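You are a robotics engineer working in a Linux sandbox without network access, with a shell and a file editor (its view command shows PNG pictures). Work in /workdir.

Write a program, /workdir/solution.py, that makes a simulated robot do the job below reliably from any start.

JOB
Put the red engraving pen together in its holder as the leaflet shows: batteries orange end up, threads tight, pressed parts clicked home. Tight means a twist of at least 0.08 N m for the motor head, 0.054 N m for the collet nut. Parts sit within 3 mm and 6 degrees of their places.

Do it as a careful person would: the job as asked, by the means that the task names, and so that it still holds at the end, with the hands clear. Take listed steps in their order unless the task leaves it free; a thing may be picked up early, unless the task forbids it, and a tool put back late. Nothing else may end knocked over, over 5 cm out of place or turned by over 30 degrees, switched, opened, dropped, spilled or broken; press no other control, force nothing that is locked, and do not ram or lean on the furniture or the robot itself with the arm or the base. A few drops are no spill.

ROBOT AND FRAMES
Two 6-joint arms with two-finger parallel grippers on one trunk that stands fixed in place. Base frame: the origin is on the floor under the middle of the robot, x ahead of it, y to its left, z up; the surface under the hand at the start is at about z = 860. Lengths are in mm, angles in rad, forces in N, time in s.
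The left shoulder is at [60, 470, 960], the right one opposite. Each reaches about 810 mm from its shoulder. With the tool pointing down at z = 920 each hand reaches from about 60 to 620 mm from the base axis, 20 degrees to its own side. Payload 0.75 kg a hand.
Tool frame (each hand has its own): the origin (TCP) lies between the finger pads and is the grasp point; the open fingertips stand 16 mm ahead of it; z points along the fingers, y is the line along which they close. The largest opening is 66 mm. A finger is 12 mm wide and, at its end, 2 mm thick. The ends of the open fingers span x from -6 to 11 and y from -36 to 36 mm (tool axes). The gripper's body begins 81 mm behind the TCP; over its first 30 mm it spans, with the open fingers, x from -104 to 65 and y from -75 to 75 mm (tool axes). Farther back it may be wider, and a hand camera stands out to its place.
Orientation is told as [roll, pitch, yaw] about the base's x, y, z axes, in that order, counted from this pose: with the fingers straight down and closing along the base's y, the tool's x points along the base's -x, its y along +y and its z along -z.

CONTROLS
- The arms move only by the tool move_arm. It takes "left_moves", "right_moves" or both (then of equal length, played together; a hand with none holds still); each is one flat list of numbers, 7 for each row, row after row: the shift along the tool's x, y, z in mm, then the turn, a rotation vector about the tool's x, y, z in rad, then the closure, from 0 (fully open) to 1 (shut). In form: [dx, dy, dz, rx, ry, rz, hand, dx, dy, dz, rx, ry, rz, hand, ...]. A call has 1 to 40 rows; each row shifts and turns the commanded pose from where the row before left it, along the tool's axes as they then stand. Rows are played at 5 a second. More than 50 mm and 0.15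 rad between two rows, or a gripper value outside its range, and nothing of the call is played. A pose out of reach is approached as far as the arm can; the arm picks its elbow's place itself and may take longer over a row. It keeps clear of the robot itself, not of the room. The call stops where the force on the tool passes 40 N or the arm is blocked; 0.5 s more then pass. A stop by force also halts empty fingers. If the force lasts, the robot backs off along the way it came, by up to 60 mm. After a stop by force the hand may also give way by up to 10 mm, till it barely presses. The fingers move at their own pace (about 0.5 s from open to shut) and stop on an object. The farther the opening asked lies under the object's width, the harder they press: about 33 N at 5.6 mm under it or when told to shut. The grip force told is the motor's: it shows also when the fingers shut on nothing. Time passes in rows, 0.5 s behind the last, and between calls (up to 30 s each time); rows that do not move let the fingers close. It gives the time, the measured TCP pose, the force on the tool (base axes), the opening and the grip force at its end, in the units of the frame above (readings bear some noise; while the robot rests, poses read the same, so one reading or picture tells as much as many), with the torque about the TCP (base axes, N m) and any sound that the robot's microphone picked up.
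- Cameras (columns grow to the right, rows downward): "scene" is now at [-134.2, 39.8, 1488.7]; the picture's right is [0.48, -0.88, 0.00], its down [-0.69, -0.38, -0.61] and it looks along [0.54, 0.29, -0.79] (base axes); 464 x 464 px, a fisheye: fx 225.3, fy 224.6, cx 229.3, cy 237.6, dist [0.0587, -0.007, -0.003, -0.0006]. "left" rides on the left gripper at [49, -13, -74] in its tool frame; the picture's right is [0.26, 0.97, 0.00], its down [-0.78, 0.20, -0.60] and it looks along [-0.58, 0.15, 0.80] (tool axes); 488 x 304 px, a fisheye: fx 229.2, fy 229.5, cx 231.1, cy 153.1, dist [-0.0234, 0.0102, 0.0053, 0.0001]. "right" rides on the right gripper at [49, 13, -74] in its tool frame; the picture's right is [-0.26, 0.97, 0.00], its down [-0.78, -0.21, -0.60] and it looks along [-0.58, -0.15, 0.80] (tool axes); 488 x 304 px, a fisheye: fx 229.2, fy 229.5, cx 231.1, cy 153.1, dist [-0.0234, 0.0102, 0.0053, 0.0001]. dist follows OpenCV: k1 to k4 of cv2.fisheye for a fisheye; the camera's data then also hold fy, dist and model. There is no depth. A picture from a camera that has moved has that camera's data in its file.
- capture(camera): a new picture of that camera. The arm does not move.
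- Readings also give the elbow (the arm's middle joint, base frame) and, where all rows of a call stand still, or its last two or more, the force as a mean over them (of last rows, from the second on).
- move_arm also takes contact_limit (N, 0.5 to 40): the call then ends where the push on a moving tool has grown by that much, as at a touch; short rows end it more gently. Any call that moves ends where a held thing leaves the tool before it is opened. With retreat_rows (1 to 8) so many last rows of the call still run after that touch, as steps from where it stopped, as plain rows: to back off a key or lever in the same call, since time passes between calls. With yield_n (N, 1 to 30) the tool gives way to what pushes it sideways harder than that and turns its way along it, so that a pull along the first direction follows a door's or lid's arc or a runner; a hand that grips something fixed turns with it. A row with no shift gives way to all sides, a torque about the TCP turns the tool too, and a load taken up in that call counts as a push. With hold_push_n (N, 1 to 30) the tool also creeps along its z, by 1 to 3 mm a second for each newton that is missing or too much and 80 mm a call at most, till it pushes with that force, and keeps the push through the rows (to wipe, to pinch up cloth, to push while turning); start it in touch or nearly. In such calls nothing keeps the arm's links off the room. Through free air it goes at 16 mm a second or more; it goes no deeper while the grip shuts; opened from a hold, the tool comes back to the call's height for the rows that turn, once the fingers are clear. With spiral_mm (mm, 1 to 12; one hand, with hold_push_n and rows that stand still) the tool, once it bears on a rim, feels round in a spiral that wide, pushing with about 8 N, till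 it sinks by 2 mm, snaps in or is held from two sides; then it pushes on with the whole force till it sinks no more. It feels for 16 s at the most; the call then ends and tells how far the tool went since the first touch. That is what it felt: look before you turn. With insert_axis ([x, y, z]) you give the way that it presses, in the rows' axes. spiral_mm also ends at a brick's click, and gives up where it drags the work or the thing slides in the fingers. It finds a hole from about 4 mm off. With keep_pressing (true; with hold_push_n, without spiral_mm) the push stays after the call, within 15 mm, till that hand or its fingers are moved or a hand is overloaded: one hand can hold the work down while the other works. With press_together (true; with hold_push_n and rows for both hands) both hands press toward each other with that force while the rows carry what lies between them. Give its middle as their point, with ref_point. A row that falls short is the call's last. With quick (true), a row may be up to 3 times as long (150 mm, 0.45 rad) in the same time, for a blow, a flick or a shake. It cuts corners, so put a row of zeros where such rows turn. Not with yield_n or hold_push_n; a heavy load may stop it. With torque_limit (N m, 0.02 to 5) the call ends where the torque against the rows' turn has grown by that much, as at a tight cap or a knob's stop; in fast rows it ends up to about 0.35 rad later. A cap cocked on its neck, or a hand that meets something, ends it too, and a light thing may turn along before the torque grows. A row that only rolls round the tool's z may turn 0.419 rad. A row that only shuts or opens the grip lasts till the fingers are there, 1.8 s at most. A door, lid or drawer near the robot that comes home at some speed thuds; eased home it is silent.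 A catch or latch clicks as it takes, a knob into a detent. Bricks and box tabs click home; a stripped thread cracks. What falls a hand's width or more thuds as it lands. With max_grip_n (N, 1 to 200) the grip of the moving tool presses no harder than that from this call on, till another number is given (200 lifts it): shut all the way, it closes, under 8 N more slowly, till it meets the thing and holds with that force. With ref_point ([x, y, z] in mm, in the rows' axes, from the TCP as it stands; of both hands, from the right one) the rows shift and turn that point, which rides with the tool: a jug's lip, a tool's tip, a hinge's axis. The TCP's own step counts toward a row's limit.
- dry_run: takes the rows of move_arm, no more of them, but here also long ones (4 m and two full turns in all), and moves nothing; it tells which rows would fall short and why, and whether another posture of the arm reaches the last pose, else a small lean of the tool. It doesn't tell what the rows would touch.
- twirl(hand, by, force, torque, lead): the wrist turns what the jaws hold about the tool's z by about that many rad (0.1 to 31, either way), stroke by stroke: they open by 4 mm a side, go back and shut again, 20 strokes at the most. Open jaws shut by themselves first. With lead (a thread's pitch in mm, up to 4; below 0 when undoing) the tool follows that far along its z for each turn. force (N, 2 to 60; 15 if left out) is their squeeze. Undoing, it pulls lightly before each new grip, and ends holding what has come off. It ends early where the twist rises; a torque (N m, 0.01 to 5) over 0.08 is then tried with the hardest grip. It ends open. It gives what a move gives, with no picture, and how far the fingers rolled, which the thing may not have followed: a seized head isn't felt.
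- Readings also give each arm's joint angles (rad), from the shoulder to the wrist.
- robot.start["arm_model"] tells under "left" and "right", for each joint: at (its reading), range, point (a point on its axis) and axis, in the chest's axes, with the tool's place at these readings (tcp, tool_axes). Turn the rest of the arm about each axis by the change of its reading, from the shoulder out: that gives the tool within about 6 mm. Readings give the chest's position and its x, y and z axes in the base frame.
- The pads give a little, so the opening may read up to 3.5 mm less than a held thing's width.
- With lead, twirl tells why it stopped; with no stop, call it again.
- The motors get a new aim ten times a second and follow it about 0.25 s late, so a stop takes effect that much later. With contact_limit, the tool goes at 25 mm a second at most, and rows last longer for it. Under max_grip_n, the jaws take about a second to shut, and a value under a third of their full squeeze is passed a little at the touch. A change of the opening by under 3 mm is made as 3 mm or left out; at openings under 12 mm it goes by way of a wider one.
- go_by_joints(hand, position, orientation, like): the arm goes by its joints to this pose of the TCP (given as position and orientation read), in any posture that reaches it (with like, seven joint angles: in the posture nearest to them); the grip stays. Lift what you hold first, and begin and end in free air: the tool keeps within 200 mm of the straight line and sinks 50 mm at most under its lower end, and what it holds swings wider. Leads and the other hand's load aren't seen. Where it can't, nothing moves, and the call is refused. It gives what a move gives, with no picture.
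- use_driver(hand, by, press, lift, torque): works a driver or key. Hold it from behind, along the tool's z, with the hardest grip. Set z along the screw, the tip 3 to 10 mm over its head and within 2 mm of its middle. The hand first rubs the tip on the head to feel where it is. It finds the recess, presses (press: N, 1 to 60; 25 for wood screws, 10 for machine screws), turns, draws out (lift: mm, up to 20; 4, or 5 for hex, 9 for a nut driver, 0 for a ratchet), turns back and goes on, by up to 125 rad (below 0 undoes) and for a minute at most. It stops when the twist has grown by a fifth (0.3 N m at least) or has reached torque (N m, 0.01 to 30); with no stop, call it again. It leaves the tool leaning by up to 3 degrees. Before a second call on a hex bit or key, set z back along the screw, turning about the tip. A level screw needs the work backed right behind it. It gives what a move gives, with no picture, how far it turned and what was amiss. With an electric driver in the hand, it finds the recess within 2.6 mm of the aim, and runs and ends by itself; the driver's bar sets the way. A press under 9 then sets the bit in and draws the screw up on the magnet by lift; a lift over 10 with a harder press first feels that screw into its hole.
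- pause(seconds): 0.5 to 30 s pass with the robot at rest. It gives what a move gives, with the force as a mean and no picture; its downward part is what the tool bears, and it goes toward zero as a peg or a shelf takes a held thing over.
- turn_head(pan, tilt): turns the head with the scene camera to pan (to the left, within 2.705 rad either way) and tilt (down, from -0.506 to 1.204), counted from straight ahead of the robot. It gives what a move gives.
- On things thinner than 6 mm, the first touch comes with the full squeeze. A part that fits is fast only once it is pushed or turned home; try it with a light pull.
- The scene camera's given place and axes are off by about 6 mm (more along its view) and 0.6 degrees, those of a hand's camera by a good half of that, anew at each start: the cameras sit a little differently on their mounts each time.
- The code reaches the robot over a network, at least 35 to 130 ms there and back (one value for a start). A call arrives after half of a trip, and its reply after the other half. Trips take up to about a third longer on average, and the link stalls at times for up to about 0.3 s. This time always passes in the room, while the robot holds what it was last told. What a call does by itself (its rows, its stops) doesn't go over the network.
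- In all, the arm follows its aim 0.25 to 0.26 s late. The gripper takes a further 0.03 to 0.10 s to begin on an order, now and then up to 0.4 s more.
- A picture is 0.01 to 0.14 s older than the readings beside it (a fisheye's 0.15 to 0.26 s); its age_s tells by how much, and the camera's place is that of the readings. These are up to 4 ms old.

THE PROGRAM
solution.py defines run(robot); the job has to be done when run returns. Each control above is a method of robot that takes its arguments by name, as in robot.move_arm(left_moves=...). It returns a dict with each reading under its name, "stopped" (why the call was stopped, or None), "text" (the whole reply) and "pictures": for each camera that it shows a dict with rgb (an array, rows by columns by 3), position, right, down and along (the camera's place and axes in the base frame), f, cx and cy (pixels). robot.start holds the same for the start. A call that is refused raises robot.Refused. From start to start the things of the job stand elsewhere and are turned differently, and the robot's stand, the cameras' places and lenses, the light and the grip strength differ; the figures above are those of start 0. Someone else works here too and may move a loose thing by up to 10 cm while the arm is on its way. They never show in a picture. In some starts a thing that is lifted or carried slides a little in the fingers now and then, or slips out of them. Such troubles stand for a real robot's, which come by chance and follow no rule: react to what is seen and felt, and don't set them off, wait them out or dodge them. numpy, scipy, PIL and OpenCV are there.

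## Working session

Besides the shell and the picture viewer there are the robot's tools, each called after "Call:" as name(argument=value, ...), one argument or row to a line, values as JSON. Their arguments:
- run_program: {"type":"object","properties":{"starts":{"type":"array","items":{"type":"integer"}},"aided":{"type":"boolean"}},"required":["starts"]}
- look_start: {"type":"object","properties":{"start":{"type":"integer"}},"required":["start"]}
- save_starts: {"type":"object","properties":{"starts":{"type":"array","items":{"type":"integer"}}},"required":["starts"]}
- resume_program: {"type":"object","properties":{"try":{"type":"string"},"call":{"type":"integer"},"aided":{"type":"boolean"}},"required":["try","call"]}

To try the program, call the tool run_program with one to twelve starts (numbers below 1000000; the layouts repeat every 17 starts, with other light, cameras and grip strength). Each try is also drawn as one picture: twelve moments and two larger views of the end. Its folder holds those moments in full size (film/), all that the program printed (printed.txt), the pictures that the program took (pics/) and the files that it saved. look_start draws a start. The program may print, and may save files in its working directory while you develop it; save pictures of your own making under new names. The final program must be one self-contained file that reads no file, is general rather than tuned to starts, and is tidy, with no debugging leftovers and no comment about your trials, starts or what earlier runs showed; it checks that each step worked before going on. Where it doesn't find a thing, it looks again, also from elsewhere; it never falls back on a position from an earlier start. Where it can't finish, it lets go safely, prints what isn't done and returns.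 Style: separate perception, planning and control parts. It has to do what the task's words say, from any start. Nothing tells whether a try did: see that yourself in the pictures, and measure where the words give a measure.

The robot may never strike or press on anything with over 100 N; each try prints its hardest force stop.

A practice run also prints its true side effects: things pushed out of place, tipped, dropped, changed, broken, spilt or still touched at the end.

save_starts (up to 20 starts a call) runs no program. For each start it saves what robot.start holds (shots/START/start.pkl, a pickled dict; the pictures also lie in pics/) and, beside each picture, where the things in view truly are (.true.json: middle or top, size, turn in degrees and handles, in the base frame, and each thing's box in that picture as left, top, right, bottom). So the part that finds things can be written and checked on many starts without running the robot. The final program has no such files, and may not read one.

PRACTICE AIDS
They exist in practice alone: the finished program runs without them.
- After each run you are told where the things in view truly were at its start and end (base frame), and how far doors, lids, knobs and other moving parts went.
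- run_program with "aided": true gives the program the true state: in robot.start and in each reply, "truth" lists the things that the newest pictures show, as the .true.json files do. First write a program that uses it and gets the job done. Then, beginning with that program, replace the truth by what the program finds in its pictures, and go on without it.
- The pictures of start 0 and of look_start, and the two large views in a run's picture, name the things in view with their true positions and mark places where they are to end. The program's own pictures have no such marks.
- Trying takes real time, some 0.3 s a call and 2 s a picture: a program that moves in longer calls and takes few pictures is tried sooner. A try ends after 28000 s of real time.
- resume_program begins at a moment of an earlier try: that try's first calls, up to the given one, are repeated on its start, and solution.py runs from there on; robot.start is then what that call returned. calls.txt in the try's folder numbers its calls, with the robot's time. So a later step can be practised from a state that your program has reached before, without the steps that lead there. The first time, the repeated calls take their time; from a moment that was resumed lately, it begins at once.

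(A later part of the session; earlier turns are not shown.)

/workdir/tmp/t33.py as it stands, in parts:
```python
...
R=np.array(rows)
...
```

```bash
cd /workdir && sed -n '/^def hand_around/,$p' dev/d_plan.py
```

```text
def hand_around(point, R, reach=2.5):
    """The same with the fingers reaching farther past an upright axis, so that they cannot roll off."""
    return hand_at(point + reach * unit(R[:, 2] * [1, 1, 0]), R)


class Planner:
    """Finds postures and paths that are in reach and keep clear of the things and of the other arm."""
    LINK_RADIUS = 42.
    TRAVEL_MARGIN = 16.
    CLUTTER = 40.
    LEVERS = (600, 550, 450, 180, 230, 110)

    def __init__(self, bodies, obstacles):
        self.bodies, self.obstacles = bodies, obstacles

    @staticmethod
    def link_points(arm, q):
        shoulder, _, elbow, wrist = arm.calibration.joints(q)[:4]
        return np.vstack([np.linspace(shoulder, elbow, 8)[3:], np.linspace(elbow, wrist, 11)[1:]])

    def skin(self, arm, q, width):
        """Points over the arm and its load, the room that each needs, and how many lie on fingers and load."""
        T = arm.calibration.true(q)
        fine = [arm.gripper.fingers_skin(width)] + [apply(b.place, b.skin) for b in self.bodies if b.carrier is arm]
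        fine, frame, links = apply(T, np.vstack(fine)), apply(T, arm.gripper.frame_skin), self.link_points(arm, q)
        room = np.repeat([0, 4, self.LINK_RADIUS], [len(fine), len(frame), len(links)])
        return np.vstack([fine, frame, links]), room, len(fine)

    def gap_to_things(self, arm, q, width, touching=()):
        """The least gap from the arm at q to the things.  Its fingers and load may meet those in `touching`."""
        points, room, fine = self.skin(arm, q, width)
        gaps = [(points[:, 2] - room).min() - TABLE_Z]
        for body in self.bodies + self.obstacles:
            if body.carrier not in (arm, arm.partner):
                first = fine * (body in touching)
                gaps.append((body.distance(points[first:]) - room[first:]).min())
        return min(gaps)

    def gap_to_partner(self, arm, q, width, postures=()):
        """The least gap from the arm at q to the other arm, as that stands and in these postures."""
        (points, room, _), partner, gaps = self.skin(arm, q, width), arm.partner, []
        for posture in [partner.q, *postures]:
            T = partner.calibration.true(posture)
            solids = partner.gripper.solids(T, partner.width)
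            solids += [(shape, T @ b.place) for b in self.bodies if b.carrier is partner for shape in b.shapes]
            links = norm(points[:, None] - self.link_points(partner, posture)).min(1) - self.LINK_RADIUS - 5
            gaps += [links] + [shape.distance(apply(inverse(frame), points)) - 12 for shape, frame in solids]
        return (np.min(gaps, 0) - room).min()

    def clearance(self, arm, q):
        return min(self.gap_to_things(arm, q, arm.width), self.gap_to_partner(arm, q, arm.width))

    @staticmethod
    def posture(arm, T, near=np.zeros(6), slack=20.):
        """Motor angles for a pose that leave the arm some reach to spare, or None."""
        q = arm.calibration.motors(T, near)
        return None if q is None or arm.linkage.slack(arm.linkage.forward(q)) < slack else q

    @staticmethod
    def strain(arm, q):
        """How awkward a posture is for fine moves: stretched out, or with the wrist straight or twisted."""
        slack = arm.linkage.slack(arm.linkage.forward(q))
        return 12 / slack + 4 * max(0, .45 - abs(q[4])) + .25 * q[3] ** 2 + max(0, abs(q[5]) - 2.6) * 3

    def fine_postures(self, arm, poses):
        """Motor angles for poses that follow each other, all fit for fine moves, or None."""
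        found = [np.zeros(6)]
        for T in poses:
            q = self.posture(arm, T, found[-1], 12)
            if q is None or abs(q[4]) < .3 or (len(found) > 1 and np.abs(q - found[-1]).max() > 1):
                return None
            found.append(q)
        return found[1:]

    def shaft(self, arm, T, height):
        """The cost of working straight up and down over a pose, and the postures at both ends, or None."""
        postures = self.fine_postures(arm, [T, shifted(T, UP * height)])
        return postures and (max(self.strain(arm, q) for q in postures), postures)

    def leg_is_clear(self, arm, start, end, margin, stray=0.):
        """Whether a straight way in the joints keeps the margin, and `stray` more for each mm from its ends."""
        reach, done = np.abs(end - start) @ self.LEVERS + 1e-6, 0.
        while done < 1:
            gap = self.clearance(arm, start + (end - start) * done) - min(45, stray * reach * min(done, 1 - done))
            if gap < margin:
                return False
            done += max(gap - margin, 10) / reach
        return True

    def detours(self, arm, q):
        """Postures above this one and drawn back from it."""
        T = arm.calibration.true(q)
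        back = unit((arm.linkage.shoulder - T[:3, 3]) * [1, 1, 0])
        shifts = [UP * rise + away for rise in (0, 40, 90, 160, 240)
                  for away in (0, 70 * back, 160 * back, np.array([-110, 0, 0]))]
        found = [self.posture(arm, shifted(T, shift), q) for shift in shifts[1:]]
        return [via for via in found if via is not None and self.clearance(arm, via) > self.TRAVEL_MARGIN]

    def corners(self, arm, goal):
        """Postures from the present one to the goal, with a clear straight way from each to the next."""
        start, checked = arm.q, {}
        leaving, arriving = (min(self.TRAVEL_MARGIN, self.clearance(arm, q) - 2) for q in (start, goal))
        if arriving < -3:
            raise Trouble(f'the {arm.side} arm has no room where it is to go')
        if self.leg_is_clear(arm, start, goal, max(min(leaving, arriving), 8)):
            return [start, goal]

        def clear(a, b):
            if (id(a), id(b)) not in checked:
                margin = min(leaving if a is start else self.TRAVEL_MARGIN,
                             arriving if b is goal else self.TRAVEL_MARGIN)
                checked[id(a), id(b)] = self.leg_is_clear(arm, a, b, margin)
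            return checked[id(a), id(b)]

        first, last = self.detours(arm, start), self.detours(arm, goal)
        paths = [[start, via, goal] for via in first + last] + [[start, a, b, goal] for a in first for b in last]
        paths.sort(key=lambda path: norm(np.diff(path, axis=0) * [1, 1, .8, .3, .4, .2]).sum() + .1 * len(path))
        for path in paths:
            if clear(*path[:2]) and clear(*path[-2:]) and clear(*path[1:3]):
                return path
        raise Trouble(f'the {arm.side} arm has no clear way')

    def route(self, arm, goal):
        """Postures to stop at on the way to the goal.  The arm strays in long legs, so those near things are cut up."""
        def stops(start, end):
            if np.abs(end - start) @ self.LEVERS < 150 or self.leg_is_clear(arm, start, end, 0, .25):
                return [end]
            return stops(start, (start + end) / 2) + stops((start + end) / 2, end)

        path = self.corners(arm, goal)
        return [q for start, end in zip(path, path[1:]) for q in stops(start, end)]

    @staticmethod
    def cheapest(options, gap_of, wanted, least, complaint, kind=Trouble):
        """Of (cost, choice) pairs the best, where a gap that falls short of the wanted one costs too."""
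        best, lowest = None, np.inf
        for cost, choice in sorted(options, key=lambda option: option[0]):
            if cost >= lowest:
                break
            gap = gap_of(choice)
            cost += 2 * max(0, 1 - (gap - least) / (wanted - least)) ** 2
            if gap >= least and cost < lowest:
                best, lowest = choice, cost
        if best is None:
            raise kind(complaint)
        return best

    def viewpoint(self, arm, target, turn, tilt, distance, postures=(), unlike=()):
        """A posture from which the hand's camera sees the target, as nearly as asked as there is room.

        `turn` counts in degrees from the arm's own direction; `postures` are those that the other arm will
        take, and `unlike` are pictures that the view has to differ from.
        """
        options, toward, distances = [], heading(target - arm.linkage.shoulder), (135, 165, 190, 220, 260, 300)
        for aside, lean, away in itertools.product(range(-80, 81, 10), range(5, 66, 10), distances):
            R = leaning(toward + aside * DEG, lean * DEG)
            along = R @ arm.mount[:3, 2]
            q = self.posture(arm, pose(target - R @ arm.mount[:3, 3] - along * away, R))
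            if q is not None and all(unit(target - other.eye) @ along < np.cos(20 * DEG) for other in unlike):
                cost = abs(aside - turn) / 50 + abs(lean - tilt) / 60 + 2 * abs(np.log(away / distance))
                options.append((cost + .2 * self.strain(arm, q), q))

        def gap_of(q):
            T = arm.calibration.true(q)
            sight = np.linspace(target, apply(T, arm.mount[:3, 3]), 20)[2:]
            if min(body.distance(sight).min() for body in self.obstacles) < 12 or T[2, 3] < TABLE_Z + self.CLUTTER + 20:
                return -1
            gap = self.gap_to_things(arm, q, FULL_WIDTH)
            return min(gap, self.gap_to_partner(arm, q, FULL_WIDTH, postures)) if postures and gap > 12 else gap

        return self.cheapest(options, gap_of, 25, 12, f'the {arm.side} hand has nowhere to look from')

    def grips(self, arm, part, held):
        """The ways to take the part with the tool at `held` in its frame, or in a frame that it looks the same in.

        Gives for each the cost, that frame in the part's own, and the postures.
        """
        for frame in part.symmetries():
            T = part.pose @ frame @ held
            shaft = abs(T[2, 1]) < .3 and T[2, 2] < -.3 and self.shaft(arm, T, 50)
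            if shaft:
                aside = (1 - T[:2, 2] @ unit(T[:2, 3] - arm.linkage.shoulder[:2]) / norm(T[:2, 2])) * norm(T[:2, 2])
                yield shaft[0] + 3 * abs(T[2, 1]) + .4 * aside, frame, shaft[1]

    def seats(self, arm, base, part, step, held):
        """The ways to bring the part that is held so to its base: the cost, its turn there and the postures of each."""
        for turn in part.turns:
            T = base.pose @ pose(UP * step.rest, rot_z(turn)) @ held
            aside = abs(wrap(heading(T[:3, 2]) - heading(T[:3, 3] - arm.linkage.shoulder)))
            shaft = aside < 1.7 and self.shaft(arm, T, step.top - step.rest + 25)
            if shaft:
                yield shaft[0] + aside ** 2, turn, shaft[1]

    def grasp(self, arms, part, step, base, shunned):
        """The best arm for the part, the frame in which it is to be taken, and the tool's pose in that frame.

        With a base, the grip must also serve to put the part on it.  Grips like the shunned ones cost more.
        """
        options = []
        for arm, flip, tilt in itertools.product(arms, (0, np.pi), range(25, 96 if base else 156, 10)):
            held = hand_around(UP * step.grip, leaning(0, tilt * DEG) @ rot_z(flip), step.reach)
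            seats = sorted(self.seats(arm, base, part, step, held), key=lambda seat: seat[0]) if base else [(0, 0, [])]
            for (cost, _, placing), (more, frame, picking) in itertools.product(seats[:1], self.grips(arm, part, held)):
                cost += more + abs(min(tilt, 180 - tilt) - 45) / 40 + flip / 3
                cost += sum(np.exp(-norm(rotvec((part.pose @ frame @ held)[:3, :3] @ R.T)) ** 2 / .3)
                            for who, R in shunned if who is arm)
                options.append((cost, (arm, frame, held, picking, placing)))

        def gap_of(choice):
            arm, *_, picking, placing = choice
            return min([self.gap_to_things(arm, q, step.opening, [part]) for q in picking]
                       + [self.gap_to_things(arm, q, step.opening, self.bodies) for q in placing])

        return self.cheapest(options, gap_of, 8, -.5, f'no hand can take the {part.name} where it is')[:3]

    def seating(self, arm, part, step, base):
        """The best turn of the held part on its base, and the arm's postures at the foot and the top of its way."""
        options = [(cost, choice) for cost, *choice in self.seats(arm, base, part, step, inverse(part.place))]
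        return self.cheapest(options, lambda choice: self.gap_to_things(arm, choice[1][0], arm.width, self.bodies),
                             8, -.5, f'the {part.name} is held so that it cannot be put on', BadGrip)

    def resting_place(self, arm, part, board):
        """Where on the board the held part is best put down, so that it can be taken well from there."""
        held, options = inverse(part.place), []
        spin = pose(R=rot_z(-heading(held[:3, 2])))
        for spot, (_, attitudes) in itertools.product(level_grid((0, 0, BOARD_TOP), 70, 160, 20), part.stances(True)):
            for attitude in attitudes:
                T = shifted(attitude, apply(board.pose, spot)) @ spin
                shaft = (T @ held)[2, 2] < -.3 and self.shaft(arm, T @ held, 50)
                if shaft:
                    facing = max(-T[:2, 2] @ unit(T[:2, 3] - a.linkage.shoulder[:2]) for a in (arm, arm.partner))
                    options.append((shaft[0] - max(2 * facing, 2.5 * T[2, 2]) + norm(spot[:2]) / 200, (T, shaft[1])))

        def gap_of(choice):
            T, postures = choice
            around = min(b.distance(apply(T, part.skin) + 12 * UP).min() for b in self.bodies if b is not part)
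            return min([around - 10] + [self.gap_to_things(arm, q, arm.width + 16, [board]) for q in postures])

        return self.cheapest(options, gap_of, 15, 1, f'there is nowhere to put the {part.name} down')[0]

    def strokes(self, arms, part, step):
        """The best arm to turn the part with, and its tool's axes at the beginning of a stroke and the sweep."""
        point, options = part.point(step.grip), []
        for arm, tilt, sweep, middle in itertools.product(arms, (35, 45, 55, 65), (100, 75), range(-60, 61, 10)):
            azimuths = heading(point - arm.linkage.shoulder) + (middle + np.linspace(.5, -.5, 9) * sweep) * DEG
            poses = [hand_around(point, leaning(azimuth, tilt * DEG)) for azimuth in azimuths]
            postures = self.fine_postures(arm, [shifted(poses[0], UP * 60)] + poses + [shifted(poses[-1], UP * 60)])
            if postures:
                cost = np.mean([self.strain(arm, q) for q in postures]) + abs(tilt - 45) / 40 + (100 - sweep) / 20
                options.append((cost, (arm, poses[0][:3, :3], sweep * DEG, postures)))

        def gap_of(choice):
            return min(self.gap_to_things(choice[0], q, step.opening, self.bodies) for q in choice[-1])

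        return self.cheapest(options, gap_of, 20, 4, f'no hand can turn the {part.name}')[:3]

    def parking(self, arm):
        """A posture that leaves the work to the other arm."""
        options = []
        for waist, radius, height in itertools.product((15, 30, 45, 60, 75), (230, 300), (1080, 1140, 1200)):
            azimuth = arm.linkage.mirror * waist * DEG
            point = arm.linkage.shoulder * [1, 1, 0] + rot_z(azimuth) @ [radius, 0, height]
            q = self.posture(arm, pose(point, leaning(azimuth, 15 * DEG)))
            if q is not None:
                options.append((abs(waist - 45) / 60 + (height - 1080) / 200 + (radius - 230) / 300, q))
        return self.cheapest(options, lambda q: self.gap_to_things(arm, q, FULL_WIDTH), 45, 15,
                             f'the {arm.side} arm has nowhere to wait')
```

```bash
cd /workdir && cat > tmp/e3.py <<'E'
import numpy as np,pickle
from scipy.spatial.transform import Rotation as Ro
FD=np.diag([-1,1,-1.])
def show(t,r):
    print(t,*[f"{k[5:]}={np.round(r[k],2).tolist()}" for k in ('left_position','left_orientation','left_contact_force','left_grip_width')],r.get('stopped'))
    return r
def run(robot):
    r=show('start',robot.start); R=Ro.from_euler('xyz',r['left_orientation']).as_matrix()@FD; up=R.T@[0,0,1.]
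    for k in range(2):
        show('turn',robot.move_arm(left_moves=[0,0,0,*(-up*.07).tolist(),1.]*5+[0,0,0,0,0,0,1.],ref_point=[3,0,13]))
    robot.pause(seconds=.5); robot.capture(camera='left')
E
cp tmp/e3.py solution.py
```

```text
(no output)
```

Call:
resume_program(
  try="081_start181",
  call=598,
)

```text
start 181: the program ran to its end; ended at 901 s after 4 calls; force stops 0; side effects: ek barrel is still touched; ek grip is still touched; ek tip is still touched; picture: runs/086_start181/film.png
truly, at the start (base frame, mm): battery barrel middle [483.0, 184.0, 917.0], turned -90.0 degrees; battery middle [483.0, 239.0, 891.0], turned -90.0 degrees; battery middle [428.0, 239.0, 891.0], turned -90.0 degrees; rubber grip sleeve middle [435.0, -41.0, 883.0], turned -43.0 degrees; motor head middle [480.0, -2.0, 902.0], turned -90.0 degrees; nose ring middle [375.0, 145.0, 873.0], turned -90.0 degrees; collet nut middle [371.0, 202.0, 877.0], turned -90.0 degrees; clear guard cap middle [554.0, -67.0, 870.0], turned -118.0 degrees; pen parts board middle [435.0, 90.0, 872.0], turned -90.0 degrees; assembly holder middle [455.0, 90.0, 890.0], turned -90.0 degrees; polishing cloth middle [435.0, 396.0, 861.0], its own corners [[336.0, 503.0, 861.0], [325.0, 309.0, 861.0], [522.0, 296.0, 862.0], [533.0, 490.0, 862.0]], 100% lying open; engraving pen leaflet middle [430.0, -366.0, 993.0], turned -94.0 degrees; heart stencil middle [630.0, -85.0, 860.0], turned -94.0 degrees; leaf stencil middle [630.0, 185.0, 860.0], turned -92.0 degrees; silver polish tin lid middle [605.0, 400.0, 879.0], turned -90.0 degrees; diamond stencil middle [635.0, 50.0, 860.0], turned -88.0 degrees
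truly, at the end (base frame, mm): battery barrel middle [457.0, 89.0, 929.0], turned -93.0 degrees; rubber grip sleeve middle [460.0, 89.0, 997.0], turned -39.0 degrees; motor head middle [460.0, 89.0, 1000.0], turned -134.0 degrees; nose ring middle [461.0, 89.0, 1016.0], turned -82.0 degrees; yellow-banded burr middle [397.0, -2.0, 893.0], turned -94.0 degrees; clear guard cap middle [554.0, -67.0, 870.0], turned -118.0 degrees; assembly holder middle [455.0, 90.0, 890.0], turned -94.0 degrees; pen parts board middle [435.0, 89.0, 872.0], turned -90.0 degrees; engraving pen leaflet middle [430.0, -366.0, 993.0], turned -94.0 degrees; diamond stencil middle [635.0, 50.0, 860.0], turned -88.0 degrees; heart stencil middle [630.0, -85.0, 860.0], turned -94.0 degrees; top left drawer unit drawer middle [553.0, 185.0, 744.0], slid to 0.0 (shut 0.0, open 475.0); leaf stencil middle [630.0, 185.0, 860.0], turned -92.0 degrees; star stencil middle [635.0, -220.0, 860.0], turned -87.0 degrees; second left drawer unit drawer middle [553.0, 185.0, 608.0], slid to 0.0 (shut 0.0, open 475.0); polishing cloth middle [435.0, 396.0, 861.0], its own corners [[336.0, 503.0, 861.0], [325.0, 309.0, 861.0], [522.0, 296.0, 862.0], [533.0, 490.0, 862.0]], 100% lying open
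truly, parts that move: top left drawer unit drawer slides from 0 (shut) to 475 (open) mm: 0 at the start, 0 to 0 on the way, 0 at the end; second left drawer unit drawer slides from 0 (shut) to 475 (open) mm: 0 at the start, 0 to 0 on the way, 0 at the end
start position=[379.6, -6.1, 913.6] orientation=[0.01, -0.8, -0.57] contact_force=[-2.0, 2.9, 5.9] grip_width=1.1 None
turn position=[385.8, -3.1, 915.5] orientation=[0.02, -0.8, -0.92] contact_force=[-2.5, 2.7, 10.3] grip_width=1.1 None
turn position=[391.6, 3.4, 912.8] orientation=[0.03, -0.8, -1.27] contact_force=[-3.0, 4.9, 3.2] grip_width=1.1 None
```

```bash
cd /workdir && cp old/solution_081.py solution.py
```

```text
(no output)
```

```bash
cd /workdir && cmp solution.py old/solution_081.py && echo SAME && wc -l solution.py && python -m py_compile solution.py && echo COMPILES && grep -nE "open\(|pickle|np\.load|np\.save|imwrite|imread|\.save\(|truth|json|os\.|TODO|DEBUG|debug" solution.py; echo ---; grep -nE "^import|^from" solution.py; echo ---; grep -niE "#.*(start [0-9]|trial|run [0-9]|earlier run|practice)" solution.py; echo ---; grep -n "print(" solution.py; echo ---; sed -n 1,40p solution.py
```

```text
SAME
2164 solution.py
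COMPILES
---
8:import contextlib
9:import copy
10:import itertools
11:from typing import NamedTuple
13:import cv2
14:import numpy as np
15:from scipy.spatial import ConvexHull
16:from scipy.spatial.transform import Rotation
---
---
1905:                print(f'Trouble with the {part.name}: {trouble}.')
2161:            print(f'The {left.pop(0).part} is in place' + (' and has clicked.' if job.clicked else '.'))
2163:        print(f'Not done ({trouble}):', ', '.join(step.part for step in left))
---
"""Puts the red engraving pen together in its holder.

Perception fits edge models of the parts to the camera pictures and learns from them how far the arms'
readings are off.  Planning chooses hands, grips and paths that are in reach and clear.  Control moves
the soft arms in closed loop.  The job at the end strings the leaflet's steps together and checks each.
Lengths are in mm, angles in rad, and poses are 4 x 4 matrices in the base frame unless said otherwise.
"""
import contextlib
import copy
import itertools
from typing import NamedTuple

import cv2
import numpy as np
from scipy.spatial import ConvexHull
from scipy.spatial.transform import Rotation

# ======================================================================================================
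# Geometry
# ======================================================================================================

DEG = np.pi / 180
UP = np.array([0., 0., 1.])
FINGERS_DOWN = np.diag([-1., 1., -1.])


class Trouble(Exception):
    """A step did not work out."""


class BadGrip(Trouble):
    """The part cannot be put on as it is held."""


class Lost(Trouble):
    """A thing is not to be found."""


def norm(v):
    return np.linalg.norm(v, axis=-1)
```

```bash
cd /workdir && ls -d */ | head -30; for d in $(find . -maxdepth 3 -type d -name '081_start*' | sort); do echo "== $d"; cat $d/printed.txt | tail -12; done
```

```text
__pycache__/
dev/
old/
pics/
runs/
shots/
start0/
tmp/
tools/
== ./runs/081_start176
The barrel is in place.
The first battery is in place.
The second battery is in place.
The motor head is in place.
The sleeve is in place.
The nose ring is in place and has clicked.
The burr is in place and has clicked.
The collet nut is in place.
The cap is in place and has clicked.
== ./runs/081_start177
The barrel is in place.
The first battery is in place.
The second battery is in place.
The motor head is in place.
The sleeve is in place.
The nose ring is in place and has clicked.
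The burr is in place and has clicked.
The collet nut is in place.
The cap is in place and has clicked.
== ./runs/081_start178
The barrel is in place.
The first battery is in place.
The second battery is in place.
The motor head is in place.
The sleeve is in place.
The nose ring is in place and has clicked.
The burr is in place and has clicked.
The collet nut is in place.
Trouble with the cap: the cap does not go on.
Trouble with the cap: the cap has shifted in the fingers.
The cap is in place and has clicked.
== ./runs/081_start179
The barrel is in place.
The first battery is in place.
The second battery is in place.
The motor head is in place.
Trouble with the sleeve: the sleeve has shifted in the fingers.
The sleeve is in place.
The nose ring is in place and has clicked.
The burr is in place and has clicked.
The collet nut is in place.
The cap is in place and has clicked.
== ./runs/081_start180
Trouble with the barrel: the barrel has shifted in the fingers.
The barrel is in place.
The first battery is in place.
The second battery is in place.
The motor head is in place.
The sleeve is in place.
The nose ring is in place and has clicked.
The burr is in place and has clicked.
The collet nut is in place.
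The cap is in place and has clicked.
== ./runs/081_start181
The nose ring is in place and has clicked.
Trouble with the burr: the left hand is held down.
Trouble with the burr: the left hand is held down.
Trouble with the burr: something seems to have been moved.
Trouble with the burr: the left hand is held down.
Trouble with the burr: the right hand is held down.
Trouble with the burr: the right hand is held down.
Trouble with the burr: the left hand is held down.
Trouble with the burr: the left hand is held down.
Trouble with the burr: the left hand is held down.
Trouble with the burr: the burr is not where it was.
Not done (the burr is not where it was): burr, collet nut, cap
== ./runs/081_start182
The barrel is in place.
The first battery is in place.
The second battery is in place.
The motor head is in place.
The sleeve is in place.
The nose ring is in place and has clicked.
Trouble with the burr: the fingers do not get around the burr.
The burr is in place and has clicked.
The collet nut is in place.
The cap is in place and has clicked.
== ./runs/081_start183
The barrel is in place.
The first battery is in place.
The second battery is in place.
The motor head is in place.
The sleeve is in place.
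The nose ring is in place and has clicked.
The burr is in place and has clicked.
The collet nut is in place.
The cap is in place and has clicked.
== ./runs/081_start184
The barrel is in place.
The first battery is in place.
The second battery is in place.
The motor head is in place.
The sleeve is in place.
The nose ring is in place and has clicked.
The burr is in place and has clicked.
The collet nut is in place.
The cap is in place and has clicked.
== ./runs/081_start185
The barrel is in place.
The first battery is in place.
The second battery is in place.
The motor head is in place.
The sleeve is in place.
The nose ring is in place and has clicked.
The burr is in place and has clicked.
The collet nut is in place.
Trouble with the cap: the cap does not go on.
The cap is in place and has clicked.
== ./runs/081_start186
The barrel is in place.
The first battery is in place.
The second battery is in place.
The motor head is in place.
The sleeve is in place.
The nose ring is in place and has clicked.
The burr is in place and has clicked.
The collet nut is in place.
The cap is in place and has clicked.
== ./runs/081_start187
The barrel is in place.
The first battery is in place.
The second battery is in place.
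Trouble with the motor head: the motor head has shifted in the fingers.
Trouble with the motor head: the motor head does not screw down.
The motor head is in place.
The sleeve is in place.
The nose ring is in place and has clicked.
The burr is in place and has clicked.
The collet nut is in place.
The cap is in place and has clicked.
```

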